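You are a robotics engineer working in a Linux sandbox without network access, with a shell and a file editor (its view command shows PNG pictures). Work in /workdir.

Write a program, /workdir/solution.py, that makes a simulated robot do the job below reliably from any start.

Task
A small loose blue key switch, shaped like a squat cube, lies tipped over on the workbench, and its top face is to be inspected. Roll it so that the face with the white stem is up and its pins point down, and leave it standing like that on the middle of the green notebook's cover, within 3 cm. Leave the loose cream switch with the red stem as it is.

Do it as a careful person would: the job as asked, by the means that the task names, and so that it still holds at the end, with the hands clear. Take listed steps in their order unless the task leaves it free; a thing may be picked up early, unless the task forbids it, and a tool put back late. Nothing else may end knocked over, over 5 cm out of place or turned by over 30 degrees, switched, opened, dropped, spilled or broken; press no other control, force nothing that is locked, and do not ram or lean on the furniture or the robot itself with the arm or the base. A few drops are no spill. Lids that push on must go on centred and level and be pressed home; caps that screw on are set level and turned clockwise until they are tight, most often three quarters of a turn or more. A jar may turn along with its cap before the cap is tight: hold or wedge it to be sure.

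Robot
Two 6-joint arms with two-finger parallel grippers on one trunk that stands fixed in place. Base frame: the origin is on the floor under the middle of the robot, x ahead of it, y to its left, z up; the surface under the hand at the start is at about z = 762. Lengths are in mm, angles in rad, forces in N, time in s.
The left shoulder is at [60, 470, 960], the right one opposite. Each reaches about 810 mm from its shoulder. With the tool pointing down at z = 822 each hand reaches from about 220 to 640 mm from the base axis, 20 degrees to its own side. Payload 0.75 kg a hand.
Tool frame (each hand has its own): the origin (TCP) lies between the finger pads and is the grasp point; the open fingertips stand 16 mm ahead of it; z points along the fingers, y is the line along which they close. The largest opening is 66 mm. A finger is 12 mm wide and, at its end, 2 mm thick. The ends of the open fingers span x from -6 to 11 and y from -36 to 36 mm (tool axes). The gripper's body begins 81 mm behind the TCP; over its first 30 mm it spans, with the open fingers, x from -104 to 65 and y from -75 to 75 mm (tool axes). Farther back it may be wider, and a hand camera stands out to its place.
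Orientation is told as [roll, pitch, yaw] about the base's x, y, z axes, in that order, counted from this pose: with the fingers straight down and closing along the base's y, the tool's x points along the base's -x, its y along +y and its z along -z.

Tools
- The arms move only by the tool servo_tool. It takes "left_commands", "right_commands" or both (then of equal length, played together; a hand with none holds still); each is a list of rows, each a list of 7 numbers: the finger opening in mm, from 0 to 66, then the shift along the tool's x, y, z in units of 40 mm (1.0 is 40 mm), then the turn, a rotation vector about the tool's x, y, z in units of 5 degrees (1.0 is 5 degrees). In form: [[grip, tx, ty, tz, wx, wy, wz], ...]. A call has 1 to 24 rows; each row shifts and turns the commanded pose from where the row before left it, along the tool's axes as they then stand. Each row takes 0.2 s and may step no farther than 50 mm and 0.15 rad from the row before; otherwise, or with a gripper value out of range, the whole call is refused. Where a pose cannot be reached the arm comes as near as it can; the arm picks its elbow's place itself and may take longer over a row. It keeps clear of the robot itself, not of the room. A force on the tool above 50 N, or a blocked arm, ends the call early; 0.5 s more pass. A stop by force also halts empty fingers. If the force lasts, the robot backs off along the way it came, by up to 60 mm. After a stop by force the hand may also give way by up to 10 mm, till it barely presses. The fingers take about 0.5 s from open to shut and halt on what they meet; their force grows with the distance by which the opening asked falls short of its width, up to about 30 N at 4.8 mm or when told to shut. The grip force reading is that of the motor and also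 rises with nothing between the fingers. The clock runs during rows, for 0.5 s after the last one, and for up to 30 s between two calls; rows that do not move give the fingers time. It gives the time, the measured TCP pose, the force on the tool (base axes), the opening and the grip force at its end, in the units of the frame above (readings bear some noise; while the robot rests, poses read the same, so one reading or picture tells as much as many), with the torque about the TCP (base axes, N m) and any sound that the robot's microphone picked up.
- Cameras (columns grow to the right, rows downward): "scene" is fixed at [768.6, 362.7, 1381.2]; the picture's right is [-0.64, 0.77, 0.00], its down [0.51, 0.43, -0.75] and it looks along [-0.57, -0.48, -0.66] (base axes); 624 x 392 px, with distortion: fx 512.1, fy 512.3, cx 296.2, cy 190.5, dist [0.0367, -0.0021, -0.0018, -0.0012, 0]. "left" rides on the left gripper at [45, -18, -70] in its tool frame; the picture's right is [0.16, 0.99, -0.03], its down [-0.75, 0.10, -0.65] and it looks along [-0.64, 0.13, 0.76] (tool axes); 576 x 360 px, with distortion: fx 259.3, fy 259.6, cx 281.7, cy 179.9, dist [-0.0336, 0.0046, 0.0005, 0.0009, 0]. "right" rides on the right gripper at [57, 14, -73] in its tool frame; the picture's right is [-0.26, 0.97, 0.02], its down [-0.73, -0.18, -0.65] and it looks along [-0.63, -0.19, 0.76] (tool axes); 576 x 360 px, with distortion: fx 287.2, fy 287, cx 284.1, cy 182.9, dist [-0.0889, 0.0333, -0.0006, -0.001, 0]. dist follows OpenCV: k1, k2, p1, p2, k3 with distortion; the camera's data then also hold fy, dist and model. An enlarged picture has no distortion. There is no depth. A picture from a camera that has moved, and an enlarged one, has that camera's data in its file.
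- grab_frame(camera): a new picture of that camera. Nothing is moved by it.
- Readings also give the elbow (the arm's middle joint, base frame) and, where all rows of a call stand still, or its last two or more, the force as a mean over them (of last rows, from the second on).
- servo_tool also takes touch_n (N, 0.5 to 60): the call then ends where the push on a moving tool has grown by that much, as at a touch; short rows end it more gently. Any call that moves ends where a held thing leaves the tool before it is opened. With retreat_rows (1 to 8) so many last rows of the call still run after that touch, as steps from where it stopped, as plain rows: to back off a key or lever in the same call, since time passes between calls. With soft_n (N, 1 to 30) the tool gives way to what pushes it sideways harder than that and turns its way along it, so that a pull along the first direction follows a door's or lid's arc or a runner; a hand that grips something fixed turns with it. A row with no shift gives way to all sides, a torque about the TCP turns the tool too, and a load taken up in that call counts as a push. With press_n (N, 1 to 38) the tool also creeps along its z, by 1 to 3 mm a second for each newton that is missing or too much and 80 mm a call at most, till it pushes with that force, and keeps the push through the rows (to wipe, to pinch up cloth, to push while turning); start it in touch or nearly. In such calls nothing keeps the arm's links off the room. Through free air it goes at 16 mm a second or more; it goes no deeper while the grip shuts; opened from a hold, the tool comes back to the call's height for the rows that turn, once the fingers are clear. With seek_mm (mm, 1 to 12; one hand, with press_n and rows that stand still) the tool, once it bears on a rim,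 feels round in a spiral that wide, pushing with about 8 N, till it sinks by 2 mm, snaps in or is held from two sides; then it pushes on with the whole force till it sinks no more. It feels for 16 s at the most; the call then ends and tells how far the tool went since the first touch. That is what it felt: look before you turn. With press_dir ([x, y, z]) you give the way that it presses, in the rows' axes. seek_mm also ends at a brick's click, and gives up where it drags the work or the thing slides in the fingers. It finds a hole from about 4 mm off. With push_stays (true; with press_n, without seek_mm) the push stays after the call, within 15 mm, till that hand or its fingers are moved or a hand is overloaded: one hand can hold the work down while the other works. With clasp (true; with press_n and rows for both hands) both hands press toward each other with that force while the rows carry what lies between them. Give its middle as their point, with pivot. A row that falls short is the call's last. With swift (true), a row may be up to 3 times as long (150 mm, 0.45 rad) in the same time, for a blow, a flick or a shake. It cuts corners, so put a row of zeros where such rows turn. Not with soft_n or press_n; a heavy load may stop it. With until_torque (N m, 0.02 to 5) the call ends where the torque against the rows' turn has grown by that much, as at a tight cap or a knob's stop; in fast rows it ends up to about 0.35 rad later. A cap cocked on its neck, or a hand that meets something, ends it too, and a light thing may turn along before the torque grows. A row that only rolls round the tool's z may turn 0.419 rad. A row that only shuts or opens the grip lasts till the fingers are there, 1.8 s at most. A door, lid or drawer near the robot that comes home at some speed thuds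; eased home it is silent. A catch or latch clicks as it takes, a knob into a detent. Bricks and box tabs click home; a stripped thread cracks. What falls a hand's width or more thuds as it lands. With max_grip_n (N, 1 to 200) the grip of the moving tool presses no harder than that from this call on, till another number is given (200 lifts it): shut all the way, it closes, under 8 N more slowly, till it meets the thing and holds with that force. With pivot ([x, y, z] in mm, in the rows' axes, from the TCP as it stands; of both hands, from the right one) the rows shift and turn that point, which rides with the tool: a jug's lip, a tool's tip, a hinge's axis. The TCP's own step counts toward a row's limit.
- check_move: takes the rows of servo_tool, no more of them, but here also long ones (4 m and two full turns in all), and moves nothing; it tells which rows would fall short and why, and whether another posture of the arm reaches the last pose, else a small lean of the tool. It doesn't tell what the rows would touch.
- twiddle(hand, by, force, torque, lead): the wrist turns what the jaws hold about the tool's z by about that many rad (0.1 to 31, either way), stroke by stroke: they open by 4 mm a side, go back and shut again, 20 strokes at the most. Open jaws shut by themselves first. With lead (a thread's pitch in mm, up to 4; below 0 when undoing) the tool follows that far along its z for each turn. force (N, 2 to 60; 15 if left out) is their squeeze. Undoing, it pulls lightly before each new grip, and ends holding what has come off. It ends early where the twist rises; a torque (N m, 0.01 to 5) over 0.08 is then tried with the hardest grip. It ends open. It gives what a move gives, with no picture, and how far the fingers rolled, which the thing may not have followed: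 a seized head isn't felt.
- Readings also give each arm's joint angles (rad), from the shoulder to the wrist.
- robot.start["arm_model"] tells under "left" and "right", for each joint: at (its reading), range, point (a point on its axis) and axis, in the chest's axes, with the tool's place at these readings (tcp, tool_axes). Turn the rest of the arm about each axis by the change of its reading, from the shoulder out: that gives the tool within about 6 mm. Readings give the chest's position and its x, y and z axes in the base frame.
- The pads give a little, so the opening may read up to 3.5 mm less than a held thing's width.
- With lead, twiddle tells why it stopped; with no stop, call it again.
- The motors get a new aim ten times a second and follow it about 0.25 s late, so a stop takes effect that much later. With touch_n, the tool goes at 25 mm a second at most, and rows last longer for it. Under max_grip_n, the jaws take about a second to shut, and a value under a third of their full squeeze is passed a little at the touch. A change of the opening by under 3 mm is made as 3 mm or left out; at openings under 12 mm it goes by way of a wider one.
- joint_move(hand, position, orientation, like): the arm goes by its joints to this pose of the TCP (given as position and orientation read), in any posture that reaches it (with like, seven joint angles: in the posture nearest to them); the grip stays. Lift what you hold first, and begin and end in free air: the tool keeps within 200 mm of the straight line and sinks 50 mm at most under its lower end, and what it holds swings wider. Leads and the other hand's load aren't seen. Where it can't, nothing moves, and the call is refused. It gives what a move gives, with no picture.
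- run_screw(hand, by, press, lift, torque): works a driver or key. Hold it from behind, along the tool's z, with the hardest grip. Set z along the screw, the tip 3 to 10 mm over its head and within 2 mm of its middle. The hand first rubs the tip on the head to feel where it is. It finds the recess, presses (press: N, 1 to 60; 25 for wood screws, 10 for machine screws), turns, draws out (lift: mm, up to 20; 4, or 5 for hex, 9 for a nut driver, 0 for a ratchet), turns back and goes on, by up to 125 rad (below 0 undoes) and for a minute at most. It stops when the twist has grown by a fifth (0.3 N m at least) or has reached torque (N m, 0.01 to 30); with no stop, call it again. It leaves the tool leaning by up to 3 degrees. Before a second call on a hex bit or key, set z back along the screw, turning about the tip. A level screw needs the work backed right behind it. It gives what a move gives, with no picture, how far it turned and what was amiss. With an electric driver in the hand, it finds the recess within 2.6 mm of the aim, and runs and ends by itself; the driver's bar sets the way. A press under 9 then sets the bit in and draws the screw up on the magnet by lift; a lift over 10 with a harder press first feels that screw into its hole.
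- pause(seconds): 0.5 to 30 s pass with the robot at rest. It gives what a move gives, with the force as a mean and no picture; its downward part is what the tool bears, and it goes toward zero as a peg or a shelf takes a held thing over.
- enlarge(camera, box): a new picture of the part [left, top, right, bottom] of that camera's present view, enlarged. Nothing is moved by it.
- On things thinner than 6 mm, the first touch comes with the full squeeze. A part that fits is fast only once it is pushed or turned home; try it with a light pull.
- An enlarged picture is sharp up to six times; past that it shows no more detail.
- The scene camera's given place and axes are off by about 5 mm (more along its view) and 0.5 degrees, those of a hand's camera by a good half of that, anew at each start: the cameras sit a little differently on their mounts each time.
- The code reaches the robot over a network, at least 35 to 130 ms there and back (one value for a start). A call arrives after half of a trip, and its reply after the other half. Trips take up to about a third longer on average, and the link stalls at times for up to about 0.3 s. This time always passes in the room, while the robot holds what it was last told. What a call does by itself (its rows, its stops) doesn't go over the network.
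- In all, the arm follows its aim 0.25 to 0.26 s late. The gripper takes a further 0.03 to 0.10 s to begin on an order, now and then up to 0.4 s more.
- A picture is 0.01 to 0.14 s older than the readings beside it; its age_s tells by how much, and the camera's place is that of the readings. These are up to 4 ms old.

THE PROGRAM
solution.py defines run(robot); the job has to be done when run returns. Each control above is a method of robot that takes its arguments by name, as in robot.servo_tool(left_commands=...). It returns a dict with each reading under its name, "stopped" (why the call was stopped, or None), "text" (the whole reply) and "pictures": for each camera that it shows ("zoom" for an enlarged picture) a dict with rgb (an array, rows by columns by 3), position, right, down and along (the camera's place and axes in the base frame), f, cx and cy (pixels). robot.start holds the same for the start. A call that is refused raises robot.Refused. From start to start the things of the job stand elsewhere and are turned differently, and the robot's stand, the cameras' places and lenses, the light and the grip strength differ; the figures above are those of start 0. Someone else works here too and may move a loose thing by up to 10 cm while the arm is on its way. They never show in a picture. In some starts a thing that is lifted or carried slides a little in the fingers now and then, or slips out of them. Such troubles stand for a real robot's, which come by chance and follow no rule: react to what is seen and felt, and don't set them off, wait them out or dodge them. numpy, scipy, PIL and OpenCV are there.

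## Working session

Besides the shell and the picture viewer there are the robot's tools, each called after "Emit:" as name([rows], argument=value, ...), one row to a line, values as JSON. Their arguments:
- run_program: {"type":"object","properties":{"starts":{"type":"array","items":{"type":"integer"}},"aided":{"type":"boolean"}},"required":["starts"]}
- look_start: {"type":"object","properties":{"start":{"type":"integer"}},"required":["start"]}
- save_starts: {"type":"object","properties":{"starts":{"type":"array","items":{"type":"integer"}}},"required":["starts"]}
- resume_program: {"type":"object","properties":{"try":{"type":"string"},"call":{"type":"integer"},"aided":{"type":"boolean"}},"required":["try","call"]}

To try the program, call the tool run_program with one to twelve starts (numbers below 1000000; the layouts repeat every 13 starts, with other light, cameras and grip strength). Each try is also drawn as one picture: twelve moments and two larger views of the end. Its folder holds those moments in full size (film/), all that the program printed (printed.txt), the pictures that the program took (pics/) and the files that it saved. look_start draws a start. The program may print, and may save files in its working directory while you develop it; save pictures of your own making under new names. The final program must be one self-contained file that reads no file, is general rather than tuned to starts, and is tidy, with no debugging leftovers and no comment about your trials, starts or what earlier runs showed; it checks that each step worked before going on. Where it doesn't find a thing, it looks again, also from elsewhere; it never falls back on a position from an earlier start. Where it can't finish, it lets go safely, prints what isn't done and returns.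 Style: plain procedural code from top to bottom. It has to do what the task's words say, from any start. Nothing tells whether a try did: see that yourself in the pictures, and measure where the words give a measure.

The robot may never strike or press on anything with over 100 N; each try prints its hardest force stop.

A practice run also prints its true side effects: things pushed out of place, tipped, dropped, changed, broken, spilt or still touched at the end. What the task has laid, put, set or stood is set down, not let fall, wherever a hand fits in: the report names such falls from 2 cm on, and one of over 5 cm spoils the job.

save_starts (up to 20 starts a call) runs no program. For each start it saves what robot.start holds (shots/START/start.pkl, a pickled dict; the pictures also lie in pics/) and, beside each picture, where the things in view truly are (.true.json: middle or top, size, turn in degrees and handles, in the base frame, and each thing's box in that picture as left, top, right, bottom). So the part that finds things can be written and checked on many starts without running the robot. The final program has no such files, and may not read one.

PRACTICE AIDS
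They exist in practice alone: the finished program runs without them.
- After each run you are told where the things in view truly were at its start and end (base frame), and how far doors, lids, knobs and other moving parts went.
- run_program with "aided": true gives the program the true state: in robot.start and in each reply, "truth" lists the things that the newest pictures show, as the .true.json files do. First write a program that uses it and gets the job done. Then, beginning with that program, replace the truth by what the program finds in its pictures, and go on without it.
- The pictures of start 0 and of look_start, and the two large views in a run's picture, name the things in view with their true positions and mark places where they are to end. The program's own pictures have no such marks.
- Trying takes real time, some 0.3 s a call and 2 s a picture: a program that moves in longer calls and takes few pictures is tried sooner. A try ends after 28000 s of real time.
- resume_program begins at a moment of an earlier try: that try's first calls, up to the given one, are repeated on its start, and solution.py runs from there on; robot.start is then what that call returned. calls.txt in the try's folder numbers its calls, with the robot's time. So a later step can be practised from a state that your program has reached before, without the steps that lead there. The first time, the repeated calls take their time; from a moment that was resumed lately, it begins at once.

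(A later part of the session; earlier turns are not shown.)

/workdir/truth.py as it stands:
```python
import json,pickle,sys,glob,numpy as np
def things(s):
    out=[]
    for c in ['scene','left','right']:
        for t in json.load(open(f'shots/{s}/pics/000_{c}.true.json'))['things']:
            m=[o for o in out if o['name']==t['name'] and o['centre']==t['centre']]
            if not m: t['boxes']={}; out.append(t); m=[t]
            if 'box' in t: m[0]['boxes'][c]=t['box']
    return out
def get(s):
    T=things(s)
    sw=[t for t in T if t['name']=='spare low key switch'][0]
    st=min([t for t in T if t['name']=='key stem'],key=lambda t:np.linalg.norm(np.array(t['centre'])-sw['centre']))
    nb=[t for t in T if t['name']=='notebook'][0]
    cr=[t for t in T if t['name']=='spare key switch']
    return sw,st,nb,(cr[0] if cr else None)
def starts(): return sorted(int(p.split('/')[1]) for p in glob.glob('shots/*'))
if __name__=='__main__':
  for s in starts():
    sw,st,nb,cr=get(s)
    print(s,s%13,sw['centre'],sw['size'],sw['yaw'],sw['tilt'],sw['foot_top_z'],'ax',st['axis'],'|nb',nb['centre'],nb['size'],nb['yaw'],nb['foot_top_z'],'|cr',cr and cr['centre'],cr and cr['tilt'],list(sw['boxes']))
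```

View /workdir/tmp/m_scene_9.png

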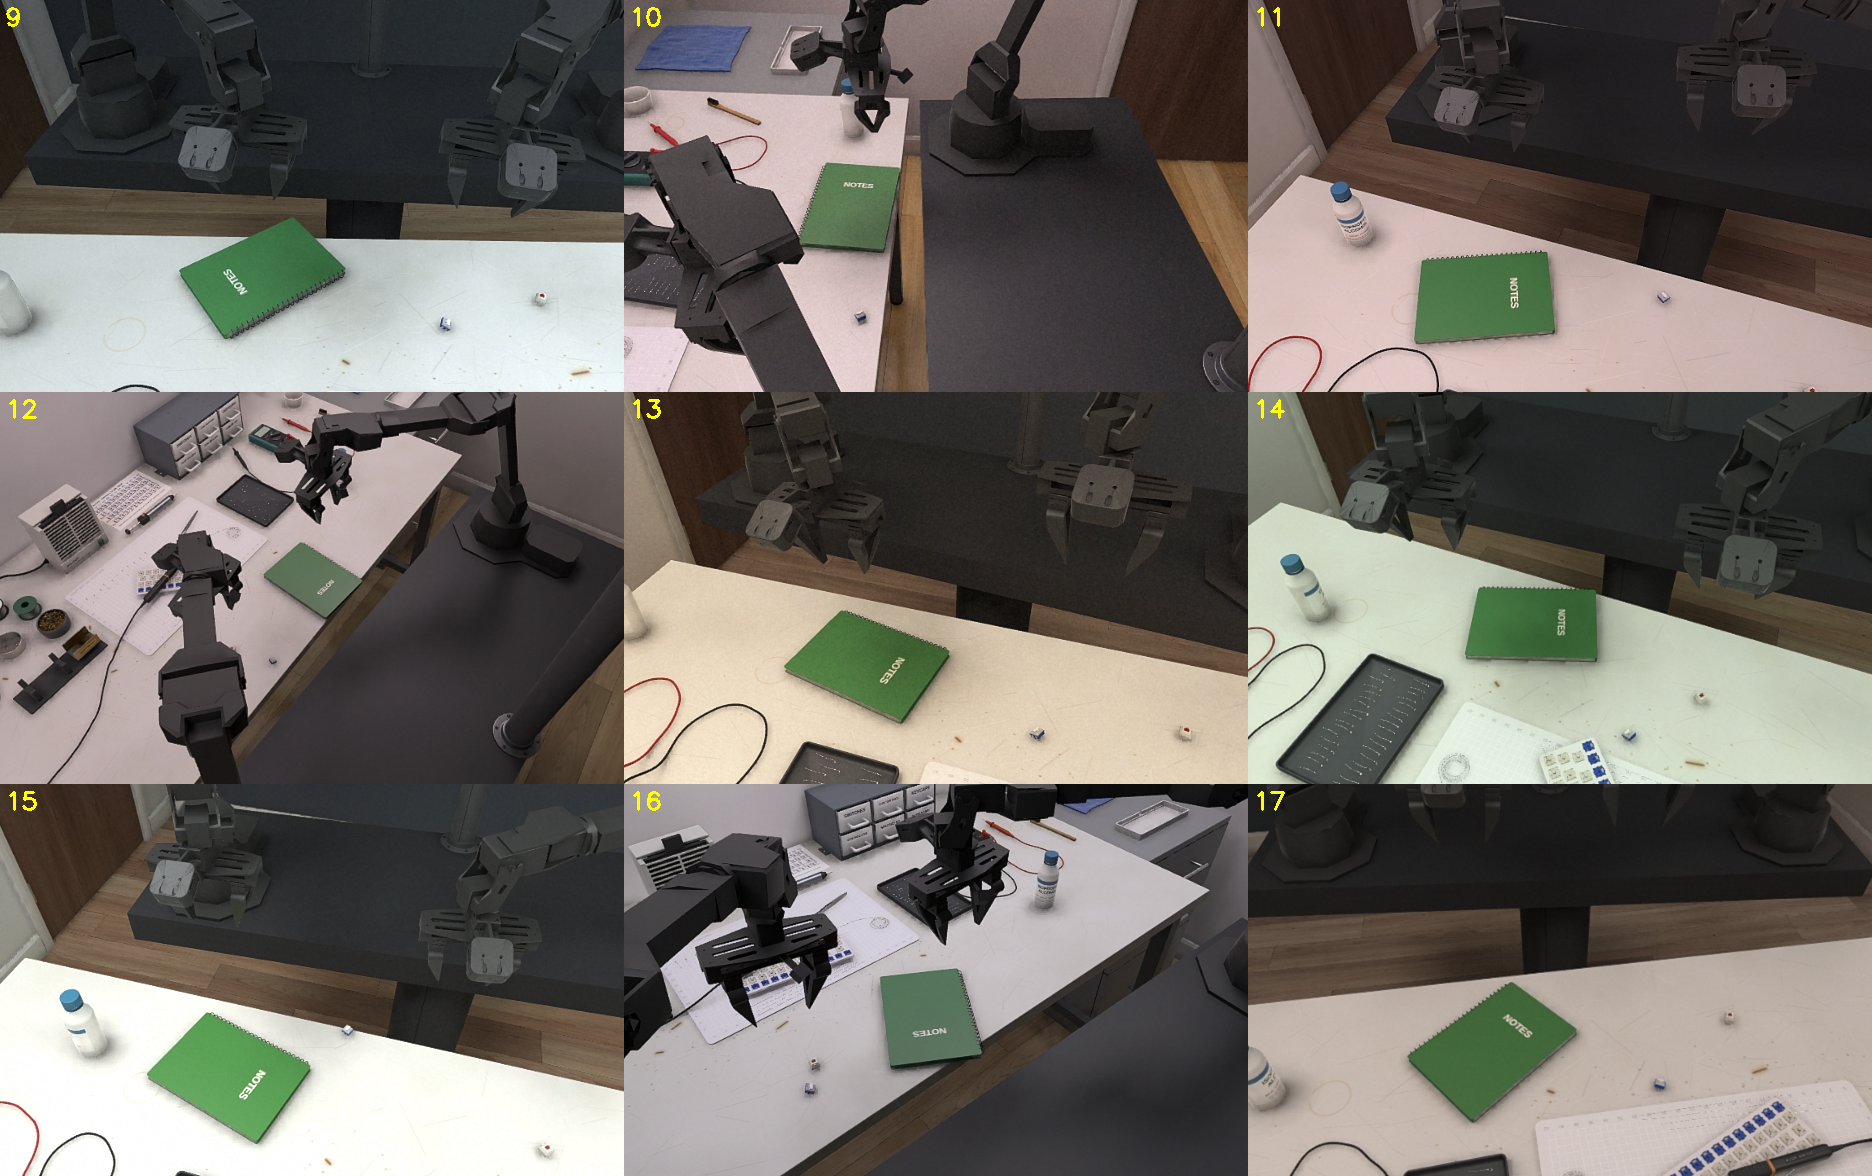

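View /workdir/tmp/m_left_0.png

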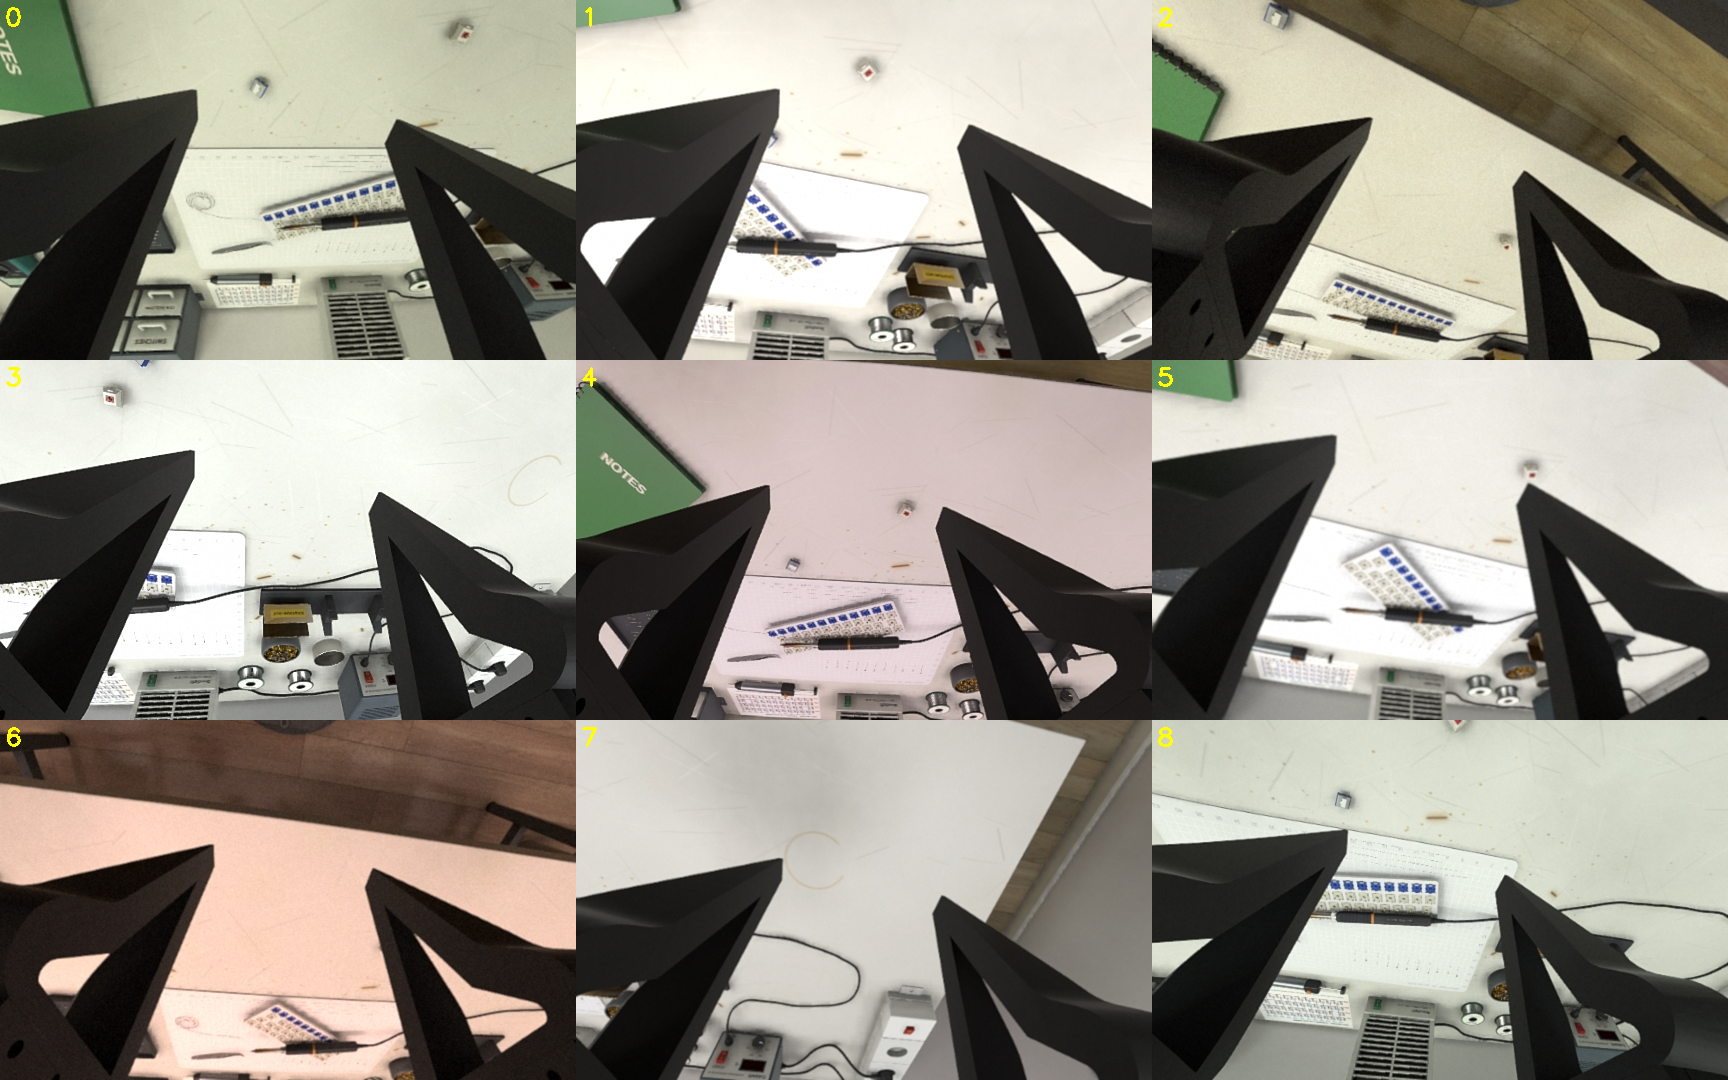

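```bash
cd /workdir; python3 - <<'E'
import re
s=open('truth.py').read()
s=s.replace("""    st=min([t for t in T if t['name']=='key stem'],key=lambda t:np.linalg.norm(np.array(t['centre'])-sw['centre']))""","""    st=([t for t in T if t['name']=='key stem' and np.linalg.norm(np.array(t['centre'])-sw['centre'])<15]+[{'axis':None,'centre':None}])[0]""")
s=s.replace("sw=[t for t in T if t['name']=='spare low key switch'][0]","sw=([t for t in T if t['name']=='spare low key switch']+[dict(centre=[0,0,0],size=0,yaw=0,tilt=0,foot_top_z=0,boxes={})])[0]")
open('truth.py','w').write(s)
E
python3 truth.py
python3 - <<'E'
import pickle,numpy as np
from scipy.spatial.transform import Rotation as R
np.set_printoptions(precision=2,suppress=True)
for s in range(20):
    d=pickle.load(open(f'/workdir/shots/{s}/start.pkl','rb'))
    o=f'{s} '
    for h in ['left','right']:
        Rt=R.from_euler('xyz',d[h+'_orientation']).as_matrix()@np.diag([-1,1,-1])
        p=d['pictures'][h]
        o+=f"{h[0]} {d[h+'_position']} {np.round(d[h+'_orientation'],2)} cam{(Rt.T@(p['position']-d[h+'_position'])).round()} al{Rt.T@p['along']} f{p['f']} {p['rgb'].shape[:2]} {p['model']}| "
    p=d['pictures']['scene']
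    print(o,p['f'],p['rgb'].shape[:2],p['model'], d['arm_model']['left']['point'][1], d['chest position'])
E
```

```text
0 0 [437.0, 180.0, 767.0] [15.0, 15.0, 11.0] -24.0 27 [759.0, 775.0] ax [0.19, 0.41, -0.89] |nb [399.0, -94.0, 768.0] [155.0, 210.0, 13.0] -7.0 [762.0, 775.0] |cr [366.0, 364.0, 769.0] 0 ['scene', 'left']
1 1 [515.0, 79.0, 758.0] [15.0, 15.0, 11.0] -30.0 27 [750.0, 766.0] ax [0.23, 0.39, -0.89] |nb [364.0, -121.0, 759.0] [155.0, 210.0, 13.0] 17.0 [753.0, 766.0] |cr [424.0, 164.0, 760.0] 0 ['scene', 'left']
2 2 [301.0, -164.0, 763.0] [15.0, 15.0, 11.0] 167.0 27 [755.0, 771.0] ax [-0.1, -0.44, -0.89] |nb [422.0, -328.0, 764.0] [155.0, 210.0, 13.0] -19.0 [758.0, 771.0] |cr [449.0, 141.0, 765.0] 0 ['scene', 'left', 'right']
3 3 [384.0, 213.0, 757.0] [15.0, 15.0, 11.0] -32.0 27 [749.0, 766.0] ax [0.24, 0.38, -0.89] |nb [396.0, -26.0, 759.0] [155.0, 210.0, 13.0] 62.0 [752.0, 765.0] |cr [421.0, 185.0, 760.0] 0 ['scene', 'left', 'right']
4 4 [593.0, 115.0, 774.0] [15.0, 15.0, 11.0] -112.0 27 [766.0, 783.0] ax [0.42, -0.17, -0.89] |nb [509.0, -122.0, 776.0] [155.0, 210.0, 13.0] 43.0 [769.0, 782.0] |cr [479.0, 246.0, 777.0] 0 ['scene', 'left', 'right']
5 5 [284.0, -11.0, 771.0] [15.0, 15.0, 11.0] -33.0 27 [763.0, 780.0] ax None |nb [327.0, -249.0, 773.0] [155.0, 210.0, 13.0] -1.0 [766.0, 779.0] |cr [416.0, 142.0, 774.0] 0 ['scene']
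6 6 [457.0, -151.0, 764.0] [15.0, 15.0, 11.0] 70.0 27 [755.0, 772.0] ax [-0.43, 0.16, -0.89] |nb [401.0, -441.0, 765.0] [155.0, 210.0, 13.0] -32.0 [758.0, 771.0] |cr [466.0, 147.0, 766.0] 0 ['scene', 'right']
7 7 [583.0, 110.0, 762.0] [15.0, 15.0, 11.0] 96.0 27 [754.0, 770.0] ax None |nb [437.0, -157.0, 763.0] [155.0, 210.0, 13.0] 156.0 [757.0, 770.0] |cr None None ['scene']
8 8 [481.0, 215.0, 768.0] [15.0, 15.0, 11.0] 171.0 27 [759.0, 776.0] ax [-0.07, -0.45, -0.89] |nb [404.0, -90.0, 769.0] [155.0, 210.0, 13.0] 104.0 [762.0, 775.0] |cr [373.0, 315.0, 770.0] 0 ['scene', 'left', 'right']
9 9 [427.0, 109.0, 760.0] [15.0, 15.0, 11.0] 166.0 27 [752.0, 768.0] ax [-0.11, -0.44, -0.89] |nb [351.0, -159.0, 761.0] [155.0, 210.0, 13.0] -140.0 [755.0, 768.0] |cr [373.0, 252.0, 762.0] 0 ['scene', 'left']
10 10 [275.0, -140.0, 758.0] [15.0, 15.0, 11.0] 25.0 27 [749.0, 766.0] ax [-0.19, 0.41, -0.89] |nb [308.0, -380.0, 759.0] [155.0, 210.0, 13.0] 173.0 [752.0, 765.0] |cr [393.0, 204.0, 760.0] 0 ['scene', 'left']
11 11 [384.0, -24.0, 759.0] [15.0, 15.0, 11.0] 49.0 3 [753.0, 765.0] ax [-0.02, 0.04, -1.0] |nb [456.0, -298.0, 760.0] [155.0, 210.0, 13.0] 21.0 [754.0, 767.0] |cr [483.0, 191.0, 761.0] 0 ['scene', 'left', 'right']
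12 12 [301.0, 138.0, 767.0] [15.0, 15.0, 11.0] -16.0 27 [759.0, 775.0] ax [0.13, 0.43, -0.89] |nb [374.0, -109.0, 768.0] [155.0, 210.0, 13.0] 88.0 [762.0, 775.0] |cr [394.0, 173.0, 769.0] 0 ['scene', 'left']
13 0 [437.0, 180.0, 767.0] [15.0, 15.0, 11.0] -24.0 27 [759.0, 775.0] ax [0.19, 0.41, -0.89] |nb [399.0, -94.0, 768.0] [155.0, 210.0, 13.0] -7.0 [762.0, 775.0] |cr [366.0, 364.0, 769.0] 0 ['scene', 'left']
14 1 [514.0, 78.0, 758.0] [15.0, 15.0, 11.0] -30.0 27 [750.0, 766.0] ax [0.23, 0.39, -0.89] |nb [364.0, -121.0, 759.0] [155.0, 210.0, 13.0] 17.0 [753.0, 766.0] |cr [424.0, 164.0, 760.0] 0 ['scene', 'right']
15 2 [302.0, -162.0, 763.0] [15.0, 15.0, 11.0] 152.0 3 [757.0, 769.0] ax [-0.04, -0.03, -1.0] |nb [422.0, -328.0, 764.0] [155.0, 210.0, 13.0] -19.0 [758.0, 771.0] |cr [449.0, 141.0, 765.0] 0 ['scene', 'left', 'right']
16 3 [384.0, 213.0, 757.0] [15.0, 15.0, 11.0] -32.0 27 [749.0, 766.0] ax [0.24, 0.38, -0.89] |nb [396.0, -26.0, 759.0] [155.0, 210.0, 13.0] 62.0 [752.0, 765.0] |cr [421.0, 184.0, 760.0] 0 ['scene', 'left']
17 4 [593.0, 115.0, 774.0] [15.0, 15.0, 11.0] -113.0 27 [766.0, 783.0] ax [0.42, -0.18, -0.89] |nb [509.0, -122.0, 776.0] [155.0, 210.0, 13.0] 43.0 [769.0, 782.0] |cr [479.0, 246.0, 777.0] 0 ['scene', 'left']
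18 5 [290.0, -18.0, 771.0] [15.0, 15.0, 11.0] -36.0 3 [766.0, 777.0] ax [0.04, 0.03, -1.0] |nb [327.0, -249.0, 773.0] [155.0, 210.0, 13.0] -1.0 [766.0, 779.0] |cr [417.0, 142.0, 774.0] 0 ['scene', 'left']
19 6 [407.0, 141.0, 764.0] [15.0, 15.0, 11.0] 89.0 3 [758.0, 769.0] ax [-0.04, 0.02, -1.0] |nb [359.0, -139.0, 765.0] [155.0, 210.0, 13.0] -32.0 [758.0, 771.0] |cr None None ['scene', 'left']
0 l [368.1, 198.0, 966.8] [ 0.01  0.01 -0.  ] cam[ 44. -18. -70.] al[-0.64  0.13  0.76] f259.3 (360, 576) radial| r [400.9, -116.3, 944.4] [-0.01  0.01  0.  ] cam[ 55.  14. -73.] al[-0.63 -0.19  0.76] f287.2 (360, 576) radial|  512.1 (392, 624) radial [60.0, 470.0, 0.0] [-0.0, 0.1, 959.8]
1 l [394.1, 139.3, 951.3] [0.01 0.01 0.  ] cam[ 45. -17. -69.] al[-0.62  0.12  0.77] f281.5 (360, 576) radial| r [329.6, -130.1, 1038.8] [-0.01  0.    0.  ] cam[ 44.  13. -70.] al[-0.53 -0.08  0.85] f252.4 (360, 576) radial|  515.4 (392, 624) radial [60.0, 470.0, 0.0] [-0.1, -0.1, 960.1]
2 l [287.7, -23.5, 919.0] [ 0.02  0.01 -0.  ] cam[ 54. -19. -74.] al[-0.55  0.16  0.82] f268.6 (360, 576) radial| r [280.3, -349.6, 1040.3] [-0.    0.01  0.  ] cam[ 54.   9. -73.] al[-0.6  -0.22  0.77] f244.4 (360, 576) radial|  524.2 (392, 624) radial [60.0, 470.0, 0.0] [-0.0, 0.1, 960.0]
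3 l [392.9, 312.1, 963.4] [ 0.01  0.01 -0.  ] cam[ 51. -12. -74.] al[-0.61  0.18  0.77] f285.6 (360, 576) radial| r [288.1, -24.5, 914.2] [-0.02  0.01  0.  ] cam[ 51.  19. -70.] al[-0.59 -0.19  0.78] f297.1 (360, 576) radial|  448.5 (392, 624) radial [60.0, 470.0, 0.0] [-0.1, -0.1, 960.1]
4 l [377.7, 178.0, 989.6] [0.01 0.01 0.  ] cam[ 52. -12. -75.] al[-0.55  0.1   0.83] f281.5 (360, 576) radial| r [372.5, -190.0, 1022.6] [-0.01  0.01  0.  ] cam[ 55.  16. -74.] al[-0.62 -0.14  0.77] f237.4 (360, 576) radial|  440.5 (392, 624) radial [60.0, 470.0, 0.0] [-0.1, 0.0, 960.1]
5 l [353.3, 25.9, 969.0] [0.01 0.01 0.  ] cam[ 46. -17. -72.] al[-0.62  0.2   0.76] f289.7 (360, 576) radial| r [302.8, -357.9, 1037.3] [-0.    0.01  0.  ] cam[ 52.  19. -71.] al[-0.64 -0.18  0.75] f268.4 (360, 576) radial|  407.5 (392, 624) radial [60.0, 470.0, 0.0] [-0.0, -0.0, 960.0]
6 l [288.8, -10.8, 919.5] [0.02 0.01 0.  ] cam[ 50.  -8. -74.] al[-0.57  0.11  0.81] f246.6 (360, 576) radial| r [350.6, -484.6, 1026.5] [0.   0.01 0.  ] cam[ 44.  17. -72.] al[-0.61 -0.14  0.78] f263.9 (360, 576) radial|  403.6 (392, 624) radial [60.0, 470.0, 0.0] [-0.1, 0.0, 960.1]
7 l [416.3, 770.6, 966.0] [-0.01  0.02  0.  ] cam[ 54.  -9. -73.] al[-0.57  0.13  0.81] f247.6 (360, 576) radial| r [327.5, -134.7, 1049.0] [-0.01  0.01  0.  ] cam[ 45.  17. -73.] al[-0.53 -0.16  0.83] f229.3 (360, 576) radial|  507.4 (392, 624) radial [60.0, 470.0, 0.0] [-0.1, 0.1, 959.9]
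8 l [435.5, 315.4, 977.4] [0.   0.01 0.  ] cam[ 50. -11. -72.] al[-0.59  0.2   0.78] f242.2 (360, 576) radial| r [336.2, -110.7, 1029.6] [-0.01  0.01  0.  ] cam[ 44.  12. -70.] al[-0.55 -0.13  0.82] f263.3 (360, 576) radial|  524.3 (392, 624) radial [60.0, 470.0, 0.0] [-0.1, -0.2, 960.0]
9 l [393.8, 140.0, 951.2] [0.01 0.01 0.  ] cam[ 55. -16. -74.] al[-0.63  0.1   0.77] f276.7 (360, 576) radial| r [387.2, -157.1, 958.7] [-0.01  0.01  0.  ] cam[ 51.  11. -69.] al[-0.58 -0.16  0.8 ] f233.1 (360, 576) radial|  529.4 (392, 624) radial [60.0, 470.0, 0.0] [0.0, -0.1, 960.0]
10 l [353.5, -3.7, 986.8] [ 0.01  0.01 -0.  ] cam[ 51. -19. -74.] al[-0.52  0.14  0.84] f230.3 (360, 576) radial| r [251.7, -396.6, 949.5] [0.   0.01 0.  ] cam[ 52.  11. -73.] al[-0.57 -0.2   0.8 ] f243.5 (360, 576) radial|  534.7 (392, 624) radial [60.0, 470.0, 0.0] [0.1, -0.1, 959.9]
11 l [290.4, -4.1, 1045.9] [0.02 0.   0.  ] cam[ 50. -13. -75.] al[-0.56  0.19  0.8 ] f258.7 (360, 576) radial| r [333.0, -313.6, 980.4] [-0.    0.01  0.  ] cam[ 53.  16. -72.] al[-0.56 -0.21  0.8 ] f214.6 (360, 576) radial|  540.0 (392, 624) radial [60.0, 470.0, 0.0] [0.1, -0.1, 960.0]
12 l [362.1, 208.6, 987.1] [ 0.    0.01 -0.  ] cam[ 52. -18. -75.] al[-0.53  0.11  0.84] f233.1 (360, 576) radial| r [336.8, -109.9, 1034.1] [-0.01  0.01  0.  ] cam[ 55.  17. -75.] al[-0.59 -0.13  0.8 ] f266.1 (360, 576) radial|  519.0 (392, 624) radial [60.0, 470.0, 0.0] [-0.1, -0.0, 960.0]
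13 l [362.9, 208.6, 1014.9] [0.01 0.01 0.  ] cam[ 53.  -8. -73.] al[-0.53  0.17  0.83] f275.0 (360, 576) radial| r [400.8, -117.0, 949.9] [-0.01  0.01  0.  ] cam[ 47.  19. -73.] al[-0.59 -0.18  0.79] f250.8 (360, 576) radial|  524.2 (392, 624) radial [60.0, 470.0, 0.0] [0.1, 0.0, 959.9]
14 l [388.9, 153.2, 963.3] [0.01 0.01 0.  ] cam[ 56. -14. -74.] al[-0.61  0.18  0.77] f255.2 (360, 576) radial| r [428.6, -239.9, 964.3] [-0.01  0.01  0.  ] cam[ 43.  15. -70.] al[-0.6  -0.2   0.78] f237.7 (360, 576) radial|  494.3 (392, 624) radial [60.0, 470.0, 0.0] [0.0, -0.2, 960.0]
15 l [289.1, -3.9, 919.4] [ 0.01  0.01 -0.  ] cam[ 53. -12. -69.] al[-0.55  0.09  0.83] f298.8 (360, 576) radial| r [303.2, -374.3, 975.7] [-0.    0.01  0.  ] cam[ 49.  13. -71.] al[-0.56 -0.13  0.82] f268.1 (360, 576) radial|  529.4 (392, 624) radial [60.0, 470.0, 0.0] [-0.1, -0.1, 959.9]
16 l [357.1, 217.9, 969.7] [ 0.01  0.01 -0.  ] cam[ 54. -20. -75.] al[-0.56  0.19  0.81] f267.1 (360, 576) radial| r [349.6, -53.2, 976.4] [-0.02  0.01  0.  ] cam[ 46.  16. -69.] al[-0.58 -0.18  0.8 ] f272.7 (360, 576) radial|  524.2 (392, 624) radial [60.0, 470.0, 0.0] [0.0, -0.0, 960.0]
17 l [336.6, 110.3, 1048.6] [0.01 0.01 0.  ] cam[ 48.  -7. -69.] al[-0.56  0.11  0.82] f258.9 (360, 576) radial| r [320.2, -151.1, 1022.7] [-0.01  0.01  0.  ] cam[ 55.  12. -73.] al[-0.57 -0.09  0.82] f237.4 (360, 576) radial|  525.6 (392, 624) radial [60.0, 470.0, 0.0] [-0.1, 0.1, 959.9]
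18 l [288.6, -22.1, 928.0] [ 0.01  0.   -0.  ] cam[ 52. -17. -73.] al[-0.53  0.13  0.84] f257.7 (360, 576) radial| r [325.7, -332.7, 1055.1] [-0.    0.01  0.  ] cam[ 47.   8. -70.] al[-0.6  -0.12  0.79] f247.8 (360, 576) radial|  430.4 (392, 624) radial [60.0, 470.0, 0.0] [0.0, -0.1, 960.0]
19 l [395.7, 134.8, 969.2] [0.01 0.01 0.  ] cam[ 47. -14. -70.] al[-0.59  0.12  0.8 ] f291.7 (360, 576) radial| r [376.6, -181.5, 954.4] [-0.01  0.01  0.  ] cam[ 55.  10. -74.] al[-0.54 -0.09  0.84] f267.3 (360, 576) radial|  529.4 (392, 624) radial [60.0, 470.0, 0.0] [-0.1, -0.0, 960.1]
```

Emit:
save_starts(starts=[20,21,22,23,24,25,26,27,28,29,30,31,32,33,34,35,36,37,38,39])

```text
shots/20: start.pkl, pics/000_scene.true.json, pics/000_right.true.json, pics/000_left.true.json
shots/21: start.pkl, pics/000_scene.true.json, pics/000_right.true.json, pics/000_left.true.json
shots/22: start.pkl, pics/000_scene.true.json, pics/000_right.true.json, pics/000_left.true.json
shots/23: start.pkl, pics/000_scene.true.json, pics/000_right.true.json, pics/000_left.true.json
shots/24: start.pkl, pics/000_scene.true.json, pics/000_right.true.json, pics/000_left.true.json
shots/25: start.pkl, pics/000_scene.true.json, pics/000_right.true.json, pics/000_left.true.json
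shots/26: start.pkl, pics/000_scene.true.json, pics/000_right.true.json, pics/000_left.true.json
shots/27: start.pkl, pics/000_scene.true.json, pics/000_right.true.json, pics/000_left.true.json
shots/28: start.pkl, pics/000_scene.true.json, pics/000_right.true.json, pics/000_left.true.json
shots/29: start.pkl, pics/000_scene.true.json, pics/000_right.true.json, pics/000_left.true.json
shots/30: start.pkl, pics/000_scene.true.json, pics/000_right.true.json, pics/000_left.true.json
shots/31: start.pkl, pics/000_scene.true.json, pics/000_right.true.json, pics/000_left.true.json
shots/32: start.pkl, pics/000_scene.true.json, pics/000_right.true.json, pics/000_left.true.json
shots/33: start.pkl, pics/000_scene.true.json, pics/000_right.true.json, pics/000_left.true.json
shots/34: start.pkl, pics/000_scene.true.json, pics/000_right.true.json, pics/000_left.true.json
shots/35: start.pkl, pics/000_scene.true.json, pics/000_right.true.json, pics/000_left.true.json
shots/36: start.pkl, pics/000_scene.true.json, pics/000_right.true.json, pics/000_left.true.json
shots/37: start.pkl, pics/000_scene.true.json, pics/000_right.true.json, pics/000_left.true.json
shots/38: start.pkl, pics/000_scene.true.json, pics/000_right.true.json, pics/000_left.true.json
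shots/39: start.pkl, pics/000_scene.true.json, pics/000_right.true.json, pics/000_left.true.json
```

Emit:
save_starts(starts=[40,41,42,43,44,45,46,47,48,49,50,51,52,53,54,55,56,57,58,59])

```text
shots/40: start.pkl, pics/000_scene.true.json, pics/000_right.true.json, pics/000_left.true.json
shots/41: start.pkl, pics/000_scene.true.json, pics/000_right.true.json, pics/000_left.true.json
shots/42: start.pkl, pics/000_scene.true.json, pics/000_right.true.json, pics/000_left.true.json
shots/43: start.pkl, pics/000_scene.true.json, pics/000_right.true.json, pics/000_left.true.json
shots/44: start.pkl, pics/000_scene.true.json, pics/000_right.true.json, pics/000_left.true.json
shots/45: start.pkl, pics/000_scene.true.json, pics/000_right.true.json, pics/000_left.true.json
shots/46: start.pkl, pics/000_scene.true.json, pics/000_right.true.json, pics/000_left.true.json
shots/47: start.pkl, pics/000_scene.true.json, pics/000_right.true.json, pics/000_left.true.json
shots/48: start.pkl, pics/000_scene.true.json, pics/000_right.true.json, pics/000_left.true.json
shots/49: start.pkl, pics/000_scene.true.json, pics/000_right.true.json, pics/000_left.true.json
shots/50: start.pkl, pics/000_scene.true.json, pics/000_right.true.json, pics/000_left.true.json
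shots/51: start.pkl, pics/000_scene.true.json, pics/000_right.true.json, pics/000_left.true.json
shots/52: start.pkl, pics/000_scene.true.json, pics/000_right.true.json, pics/000_left.true.json
shots/53: start.pkl, pics/000_scene.true.json, pics/000_right.true.json, pics/000_left.true.json
shots/54: start.pkl, pics/000_scene.true.json, pics/000_right.true.json, pics/000_left.true.json
shots/55: start.pkl, pics/000_scene.true.json, pics/000_right.true.json, pics/000_left.true.json
shots/56: start.pkl, pics/000_scene.true.json, pics/000_right.true.json, pics/000_left.true.json
shots/57: start.pkl, pics/000_scene.true.json, pics/000_right.true.json, pics/000_left.true.json
shots/58: start.pkl, pics/000_scene.true.json, pics/000_right.true.json, pics/000_left.true.json
shots/59: start.pkl, pics/000_scene.true.json, pics/000_right.true.json, pics/000_left.true.json
```

Emit:
save_starts(starts=[1060,1061,1062,1063,1064,1065,1066,1067,1068,1069,1070,1071,1072,50073,50074,50075,50076,50077,50078,50079])

```text
shots/1060: start.pkl, pics/000_scene.true.json, pics/000_right.true.json, pics/000_left.true.json
shots/1061: start.pkl, pics/000_scene.true.json, pics/000_right.true.json, pics/000_left.true.json
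shots/1062: start.pkl, pics/000_scene.true.json, pics/000_right.true.json, pics/000_left.true.json
shots/1063: start.pkl, pics/000_scene.true.json, pics/000_right.true.json, pics/000_left.true.json
shots/1064: start.pkl, pics/000_scene.true.json, pics/000_right.true.json, pics/000_left.true.json
shots/1065: start.pkl, pics/000_scene.true.json, pics/000_right.true.json, pics/000_left.true.json
shots/1066: start.pkl, pics/000_scene.true.json, pics/000_right.true.json, pics/000_left.true.json
shots/1067: start.pkl, pics/000_scene.true.json, pics/000_right.true.json, pics/000_left.true.json
shots/1068: start.pkl, pics/000_scene.true.json, pics/000_right.true.json, pics/000_left.true.json
shots/1069: start.pkl, pics/000_scene.true.json, pics/000_right.true.json, pics/000_left.true.json
shots/1070: start.pkl, pics/000_scene.true.json, pics/000_right.true.json, pics/000_left.true.json
shots/1071: start.pkl, pics/000_scene.true.json, pics/000_right.true.json, pics/000_left.true.json
shots/1072: start.pkl, pics/000_scene.true.json, pics/000_right.true.json, pics/000_left.true.json
shots/50073: start.pkl, pics/000_scene.true.json, pics/000_right.true.json, pics/000_left.true.json
shots/50074: start.pkl, pics/000_scene.true.json, pics/000_right.true.json, pics/000_left.true.json
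shots/50075: start.pkl, pics/000_scene.true.json, pics/000_right.true.json, pics/000_left.true.json
shots/50076: start.pkl, pics/000_scene.true.json, pics/000_right.true.json, pics/000_left.true.json
shots/50077: start.pkl, pics/000_scene.true.json, pics/000_right.true.json, pics/000_left.true.json
shots/50078: start.pkl, pics/000_scene.true.json, pics/000_right.true.json, pics/000_left.true.json
shots/50079: start.pkl, pics/000_scene.true.json, pics/000_right.true.json, pics/000_left.true.json
```

```bash
cd /workdir; python3 truth.py | tail -60 | cut -c1-200 | sed 's/\.0//g; s/\[155, 210, 13\]//; s/\[15, 15, 11\]//; s/\[.scene.*//'
```

```text
20 7 [583, 110, 762]  96 27 [754, 770] ax [-0.45, -04, -0.89] |nb [437, -157, 763]  156 [757, 770] |cr [487, 234, 764] 0 
21 8 [480, 215, 768]  170 27 [759, 776] ax [-07, -0.45, -0.89] |nb [404, -90, 769]  104 [762, 775] |cr [373, 315, 770] 0 
22 9 [428, 115, 760]  177 3 [754, 766] ax [-02, -04, -1] |nb [351, -159, 761]  -140 [755, 768] |cr [373, 252, 762] 0 
23 10 [275, -140, 758]  25 27 [749, 766] ax [-0.19, 0.41, -0.89] |nb [308, -380, 759]  173 [752, 765] |cr [393, 204, 760] 0 
24 11 [384, -24, 759]  49 3 [753, 765] ax [-02, 04, -1] |nb [456, -298, 760]  21 [754, 767] |cr [483, 191, 761] 0 
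25 12 [301, 138, 767]  -16 27 [759, 775] ax [0.13, 0.44, -0.89] |nb [374, -109, 768]  88 [762, 775] |cr [394, 174, 769] 0 
26 0 [428, 189, 767]  -41 3 [761, 773] ax [04, 02, -1] |nb [399, -94, 768]  -7 [762, 775] |cr [366, 364, 769] 0 
27 1 [514, 78, 758]  -30 27 [750, 766] ax [0.23, 0.39, -0.89] |nb [364, -121, 759]  17 [753, 766] |cr [424, 164, 760] 0 
28 2 [301, -164, 763]  168 27 [755, 771] ax [-0.1, -0.44, -0.89] |nb [422, -328, 764]  -19 [758, 771] |cr [449, 141, 765] 0 
29 3 [384, 213, 757]  -33 27 [749, 766] ax [0.25, 0.38, -0.89] |nb [396, -26, 759]  62 [752, 765] |cr [421, 184, 760] 0 
30 4 [593, 115, 774]  -113 27 [766, 783] ax None |nb [509, -122, 776]  43 [769, 782] |cr None None 
31 5 [284, -11, 771]  -33 27 [763, 780] ax [0.25, 0.38, -0.89] |nb [327, -249, 773]  -1 [766, 779] |cr [416, 142, 774] 0 
32 6 [457, -151, 764]  70 27 [755, 772] ax [-0.43, 0.16, -0.89] |nb [401, -441, 765]  -32 [758, 771] |cr None None 
33 7 [584, 110, 762]  96 27 [754, 770] ax None |nb [437, -157, 763]  156 [757, 770] |cr [487, 234, 764] 0 
34 8 [480, 215, 768]  171 27 [759, 776] ax [-07, -0.45, -0.89] |nb [404, -90, 769]  104 [762, 775] |cr [373, 315, 770] 0 
35 9 [428, 109, 760]  166 27 [752, 768] ax [-0.11, -0.44, -0.89] |nb [351, -159, 761]  -140 [755, 768] |cr [373, 252, 762] 0 
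36 10 [275, -140, 758]  25 27 [749, 766] ax [-0.19, 0.41, -0.89] |nb [308, -380, 759]  173 [752, 765] |cr None None 
37 11 [384, -24, 759]  49 3 [753, 765] ax [-02, 04, -1] |nb [456, -298, 760]  21 [754, 767] |cr [483, 191, 761] 0 
38 12 [301, 138, 767]  -17 27 [759, 775] ax [0.13, 0.43, -0.89] |nb [374, -109, 768]  88 [762, 775] |cr [394, 173, 769] 0 
39 0 [438, 180, 767]  -25 27 [759, 775] ax [0.19, 0.41, -0.89] |nb [399, -94, 768]  -7 [762, 775] |cr [366, 364, 769] 0 
40 1 [509, 90, 758]  -18 3 [752, 764] ax [03, 04, -1] |nb [364, -121, 759]  17 [753, 766] |cr [424, 164, 760] 0 
41 2 [302, -164, 763]  168 27 [755, 771] ax [-0.1, -0.44, -0.89] |nb [422, -328, 764]  -19 [758, 771] |cr [449, 141, 765] 0 
42 3 [385, 213, 757]  -33 27 [749, 766] ax [0.25, 0.38, -0.89] |nb [396, -26, 759]  62 [752, 765] |cr [421, 184, 760] 0 
43 4 [593, 115, 774]  -113 27 [766, 783] ax [0.42, -0.18, -0.89] |nb [509, -122, 776]  43 [769, 782] |cr [479, 246, 777] 0 
44 5 [290, -18, 771]  -36 3 [766, 777] ax [04, 03, -1] |nb [327, -249, 773]  -1 [766, 779] |cr [416, 142, 774] 0 
45 6 [457, -151, 764]  69 27 [755, 772] ax [-0.42, 0.16, -0.89] |nb [401, -441, 765]  -32 [758, 771] |cr [466, 147, 766] 0 
46 7 [584, 110, 762]  96 27 [754, 770] ax None |nb [437, -157, 763]  156 [757, 770] |cr None None 
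47 8 [480, 215, 768]  171 27 [759, 776] ax [-07, -0.45, -0.89] |nb [404, -90, 769]  104 [762, 775] |cr [373, 315, 770] 0 
48 9 [427, 109, 760]  166 27 [752, 768] ax [-0.11, -0.44, -0.89] |nb [351, -159, 761]  -140 [755, 768] |cr [373, 252, 762] 0 
49 10 [276, -139, 758]  24 27 [749, 766] ax [-0.19, 0.41, -0.89] |nb [308, -380, 759]  173 [752, 765] |cr [393, 204, 760] 0 
50 11 [394, -27, 759]  32 27 [751, 767] ax [-0.24, 0.39, -0.89] |nb [456, -298, 760]  21 [754, 767] |cr [483, 191, 761] 0 
51 12 [301, 138, 767]  -17 27 [759, 775] ax [0.13, 0.43, -0.89] |nb [374, -109, 768]  88 [762, 775] |cr [394, 173, 769] 0 
52 0 [437, 180, 767]  -24 27 [759, 775] ax [0.19, 0.41, -0.89] |nb [399, -94, 768]  -7 [762, 775] |cr [366, 364, 769] 0 
53 1 [509, 90, 758]  -18 3 [752, 764] ax [03, 04, -1] |nb [364, -121, 759]  17 [753, 766] |cr [424, 164, 760] 0 
54 2 [302, -164, 763]  168 27 [755, 771] ax [-0.1, -0.44, -0.89] |nb [422, -328, 764]  -19 [758, 771] |cr [449, 141, 765] 0 
55 3 [376, 219, 757]  -16 3 [752, 763] ax [03, 04, -1] |nb [396, -26, 759]  62 [752, 765] |cr [421, 184, 760] 0 
56 4 [582, 111, 774]  -129 3 [769, 780] ax None |nb [509, -122, 776]  43 [769, 782] |cr [479, 246, 777] 0 
57 5 [283, -11, 771]  -33 27 [763, 780] ax [0.25, 0.38, -0.89] |nb [327, -249, 773]  -1 [766, 779] |cr [416, 142, 774] 0 
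58 6 [457, -151, 764]  69 27 [755, 772] ax [-0.42, 0.16, -0.89] |nb [401, -441, 765]  -32 [758, 771] |cr [466, 147, 766] 0 
59 7 [590, 116, 762]  87 3 [756, 768] ax [-04, 02, -1] |nb [437, -157, 763]  156 [757, 770] |cr [487, 234, 764] 0 
1060 7 [584, 110, 762]  96 27 [754, 770] ax [-0.45, -05, -0.89] |nb [437, -157, 763]  156 [757, 770] |cr [487, 234, 764] 0 
1061 8 [480, 215, 768]  171 27 [759, 776] ax [-07, -0.45, -0.89] |nb [404, -90, 769]  104 [762, 775] |cr [373, 315, 770] 0 
1062 9 [428, 115, 760]  177 3 [754, 766] ax [-02, -04, -1] |nb [351, -159, 761]  -140 [755, 768] |cr [373, 252, 762] 0 
1063 10 [269, -148, 758]  28 3 [752, 763] ax [0, 05, -1] |nb [308, -380, 759]  173 [752, 765] |cr None None 
1064 11 [394, -27, 759]  32 27 [751, 767] ax [-0.24, 0.39, -0.89] |nb [456, -298, 760]  21 [754, 767] |cr [483, 191, 761] 0 
1065 12 [254, 100, 767]  -21 3 [761, 773] ax None |nb [327, -162, 768]  88 [762, 775] |cr [346, 121, 769] 0 
1066 0 [437, 180, 767]  -25 27 [759, 775] ax [0.19, 0.41, -0.89] |nb [399, -94, 768]  -7 [762, 775] |cr [366, 364, 769] 0 
1067 1 [514, 78, 758]  -30 27 [750, 766] ax None |nb [364, -121, 759]  17 [753, 766] |cr [424, 164, 760] 0 
1068 2 [301, -164, 763]  167 27 [755, 771] ax [-0.1, -0.44, -0.89] |nb [422, -328, 764]  -19 [758, 771] |cr [449, 141, 765] 0 ['scen
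1069 3 [384, 213, 757]  -33 27 [749, 766] ax [0.24, 0.38, -0.89] |nb [396, -26, 759]  62 [752, 765] |cr [421, 184, 760] 0 
1070 4 [593, 115, 774]  -113 27 [766, 783] ax None |nb [509, -122, 776]  43 [769, 782] |cr [479, 246, 777] 0 
1071 5 [283, -11, 771]  -33 27 [763, 780] ax [0.25, 0.38, -0.89] |nb [327, -249, 773]  -1 [766, 779] |cr [417, 142, 774] 0 
1072 6 [457, -151, 764]  69 27 [755, 772] ax None |nb [401, -441, 765]  -32 [758, 771] |cr [466, 147, 766] 0 
50073 10 [275, -140, 758]  25 27 [749, 766] ax [-0.19, 0.41, -0.89] |nb [308, -380, 759]  173 [752, 765] |cr [393, 204, 760] 0 ['sce
50074 11 [394, -27, 759]  32 27 [751, 767] ax [-0.24, 0.38, -0.89] |nb [456, -298, 760]  21 [754, 767] |cr [483, 191, 761] 0 
50075 12 [301, 138, 767]  -17 27 [759, 775] ax [0.13, 0.43, -0.89] |nb [374, -109, 768]  88 [762, 775] |cr [394, 173, 769] 0 
50076 0 [428, 189, 767]  -41 3 [761, 773] ax [04, 02, -1] |nb [399, -94, 768]  -7 [762, 775] |cr [366, 364, 769] 0 
50077 1 [515, 79, 758]  -30 27 [750, 766] ax [0.23, 0.39, -0.89] |nb [364, -121, 759]  17 [753, 766] |cr [424, 164, 760] 0 
50078 2 [301, -164, 763]  167 27 [755, 771] ax [-0.1, -0.44, -0.89] |nb [422, -328, 764]  -19 [758, 771] |cr None None 
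50079 3 [384, 213, 757]  -32 27 [749, 766] ax [0.24, 0.38, -0.89] |nb [396, -26, 759]  62 [752, 765] |cr [421, 184, 760] 0 
```

```bash
cd /workdir; cat > solution.py <<'E'
import pickle, numpy as np
from scipy.spatial.transform import Rotation as Rot
np.set_printoptions(precision=2,suppress=True,linewidth=200)
DOWN=np.diag([-1.,1,-1])
LOG=[]
def pose(r,h): return np.array(r[h+'_position'],float), Rot.from_euler('xyz',r[h+'_orientation']).as_matrix()@DOWN
def project(p,X):
    d=np.asarray(X,float)-p['position']; x,y=d@p['right']/(d@p['along']),d@p['down']/(d@p['along'])
    k=p.get('dist',np.zeros(5)); r2=x*x+y*y; s=1+k[0]*r2+k[1]*r2*r2
    return np.array([p['cx']+p['f']*x*s,p['cy']+p['f']*y*s])
def run(robot):
    S={h:list(pose(robot.start,h))+[66] for h in('left','right')}
    def go(h,p,R,g=None,step=25,hold=0,tag='',**kw):
        p0,R0,g0=S[h]; g=g0 if g is None else g
        w=Rot.from_matrix(R0.T@R).as_rotvec(); p=np.array(p,float)
        n=int(max(1,np.ceil(np.linalg.norm(p-p0)/step),np.ceil(np.linalg.norm(w)/0.12)))
        rows=[];Rk=R0
        for k in range(n):
            rows.append([g,*(Rk.T@(p-p0)/n/40),*(np.degrees(w)/n/5)]); Rk=Rk@Rot.from_rotvec(w/n).as_matrix()
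        rows+=[[g,0,0,0,0,0,0]]*hold
        for i in range(0,len(rows),24):
            r=robot.servo_tool(**{h+'_commands':[[float(v) for v in x] for x in rows[i:i+24]]},**kw)
        S[h]=[p,R,g]
        pm,Rm=pose(r,h)
        print(tag,'t',r['t'],'cmd',p,'err',pm-p,np.degrees(Rot.from_matrix(Rm@R.T).as_rotvec()),'F',r[h+'_wrist_force'],r[h+'_grip_width'],r['stopped'],list(r['pictures']))
        LOG.append(('go',tag,h,p,R,g,r)); return r
    def grab(c,tag=''):
        r=robot.grab_frame(camera=c); LOG.append(('grab',tag,c,r)); return r
    def zoom(c,box,tag=''):
        r=robot.enlarge(camera=c,box=[int(b) for b in box]); LOG.append(('zoom',tag,c,box,r)); return r
    try:
        T=robot.start['truth']; print(type(T), str(T)[:600])
        things=T if isinstance(T,list) else T['things']
        sw=np.array([t for t in things if t['name']=='spare low key switch'][0]['centre'])
        u=project(robot.start['pictures']['scene'],sw)
        r=zoom('scene',[u[0]-30,u[1]-30,u[0]+30,u[1]+30]); print(r['text']); print({k:(v if k!='rgb' else v.shape) for k,v in r['pictures']['zoom'].items()})
        h='left'
        for yaw,pitch in[(0,0),(-24,0),(66,0),(150,0),(66,30),(-24,20),(-114,0),(-114,-25),(-24,-25)]:
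            R=Rot.from_euler('ZY',[yaw,pitch],degrees=True).as_matrix()@DOWN
            r=go(h,sw+[0,0,60],R)
            p=sw-R@np.array([-12,0,38.])+[0,0,6]
            r=go(h,p,R,tag=f'{yaw},{pitch}',hold=2)
            if yaw==0: print(r['text'])
            r=grab(h); pic=r['pictures'][h]; u=project(pic,sw)
            im=pic['rgb'].astype(int); m=(im[...,2]-np.maximum(im[...,0],im[...,1]))>8
            ys,xs=np.nonzero(m); k=np.hypot(xs-u[0],ys-u[1])<60
            if k.sum()>3: v=np.array([xs[k].mean(),ys[k].mean()]); print('pred',u,'seen',v); u=v
            u=np.clip(u,[48,48],[528,312])
            zoom(h,[u[0]-48,u[1]-40,u[0]+48,u[1]+40])
        go(h,sw+[0,0,80],DOWN,hold=2)
        for i in range(3): go(h,sw+[0,0,80],DOWN,hold=1,tag='same')
        for d in [1,2,3,4,5,6,5,4,3,2,1,0]: go(h,sw+[d,0,80],DOWN,tag='dx')
        for d in [1,2,3,4,5,6,5,4,3,2,1,0]: go(h,sw+[0,0,80-d],DOWN,tag='dz')
        for g in [66,40,25,15,0]:
            go(h,sw+[0,0,80],DOWN,g=g,hold=2,tag='g'); grab(h,f'g{g}')
        print(robot.check_move(left_commands=[[30,-10,0,0,0,0,0]]))
    finally:
        pickle.dump(LOG,open('log.pkl','wb'))
E
```

```text
(no output)
```

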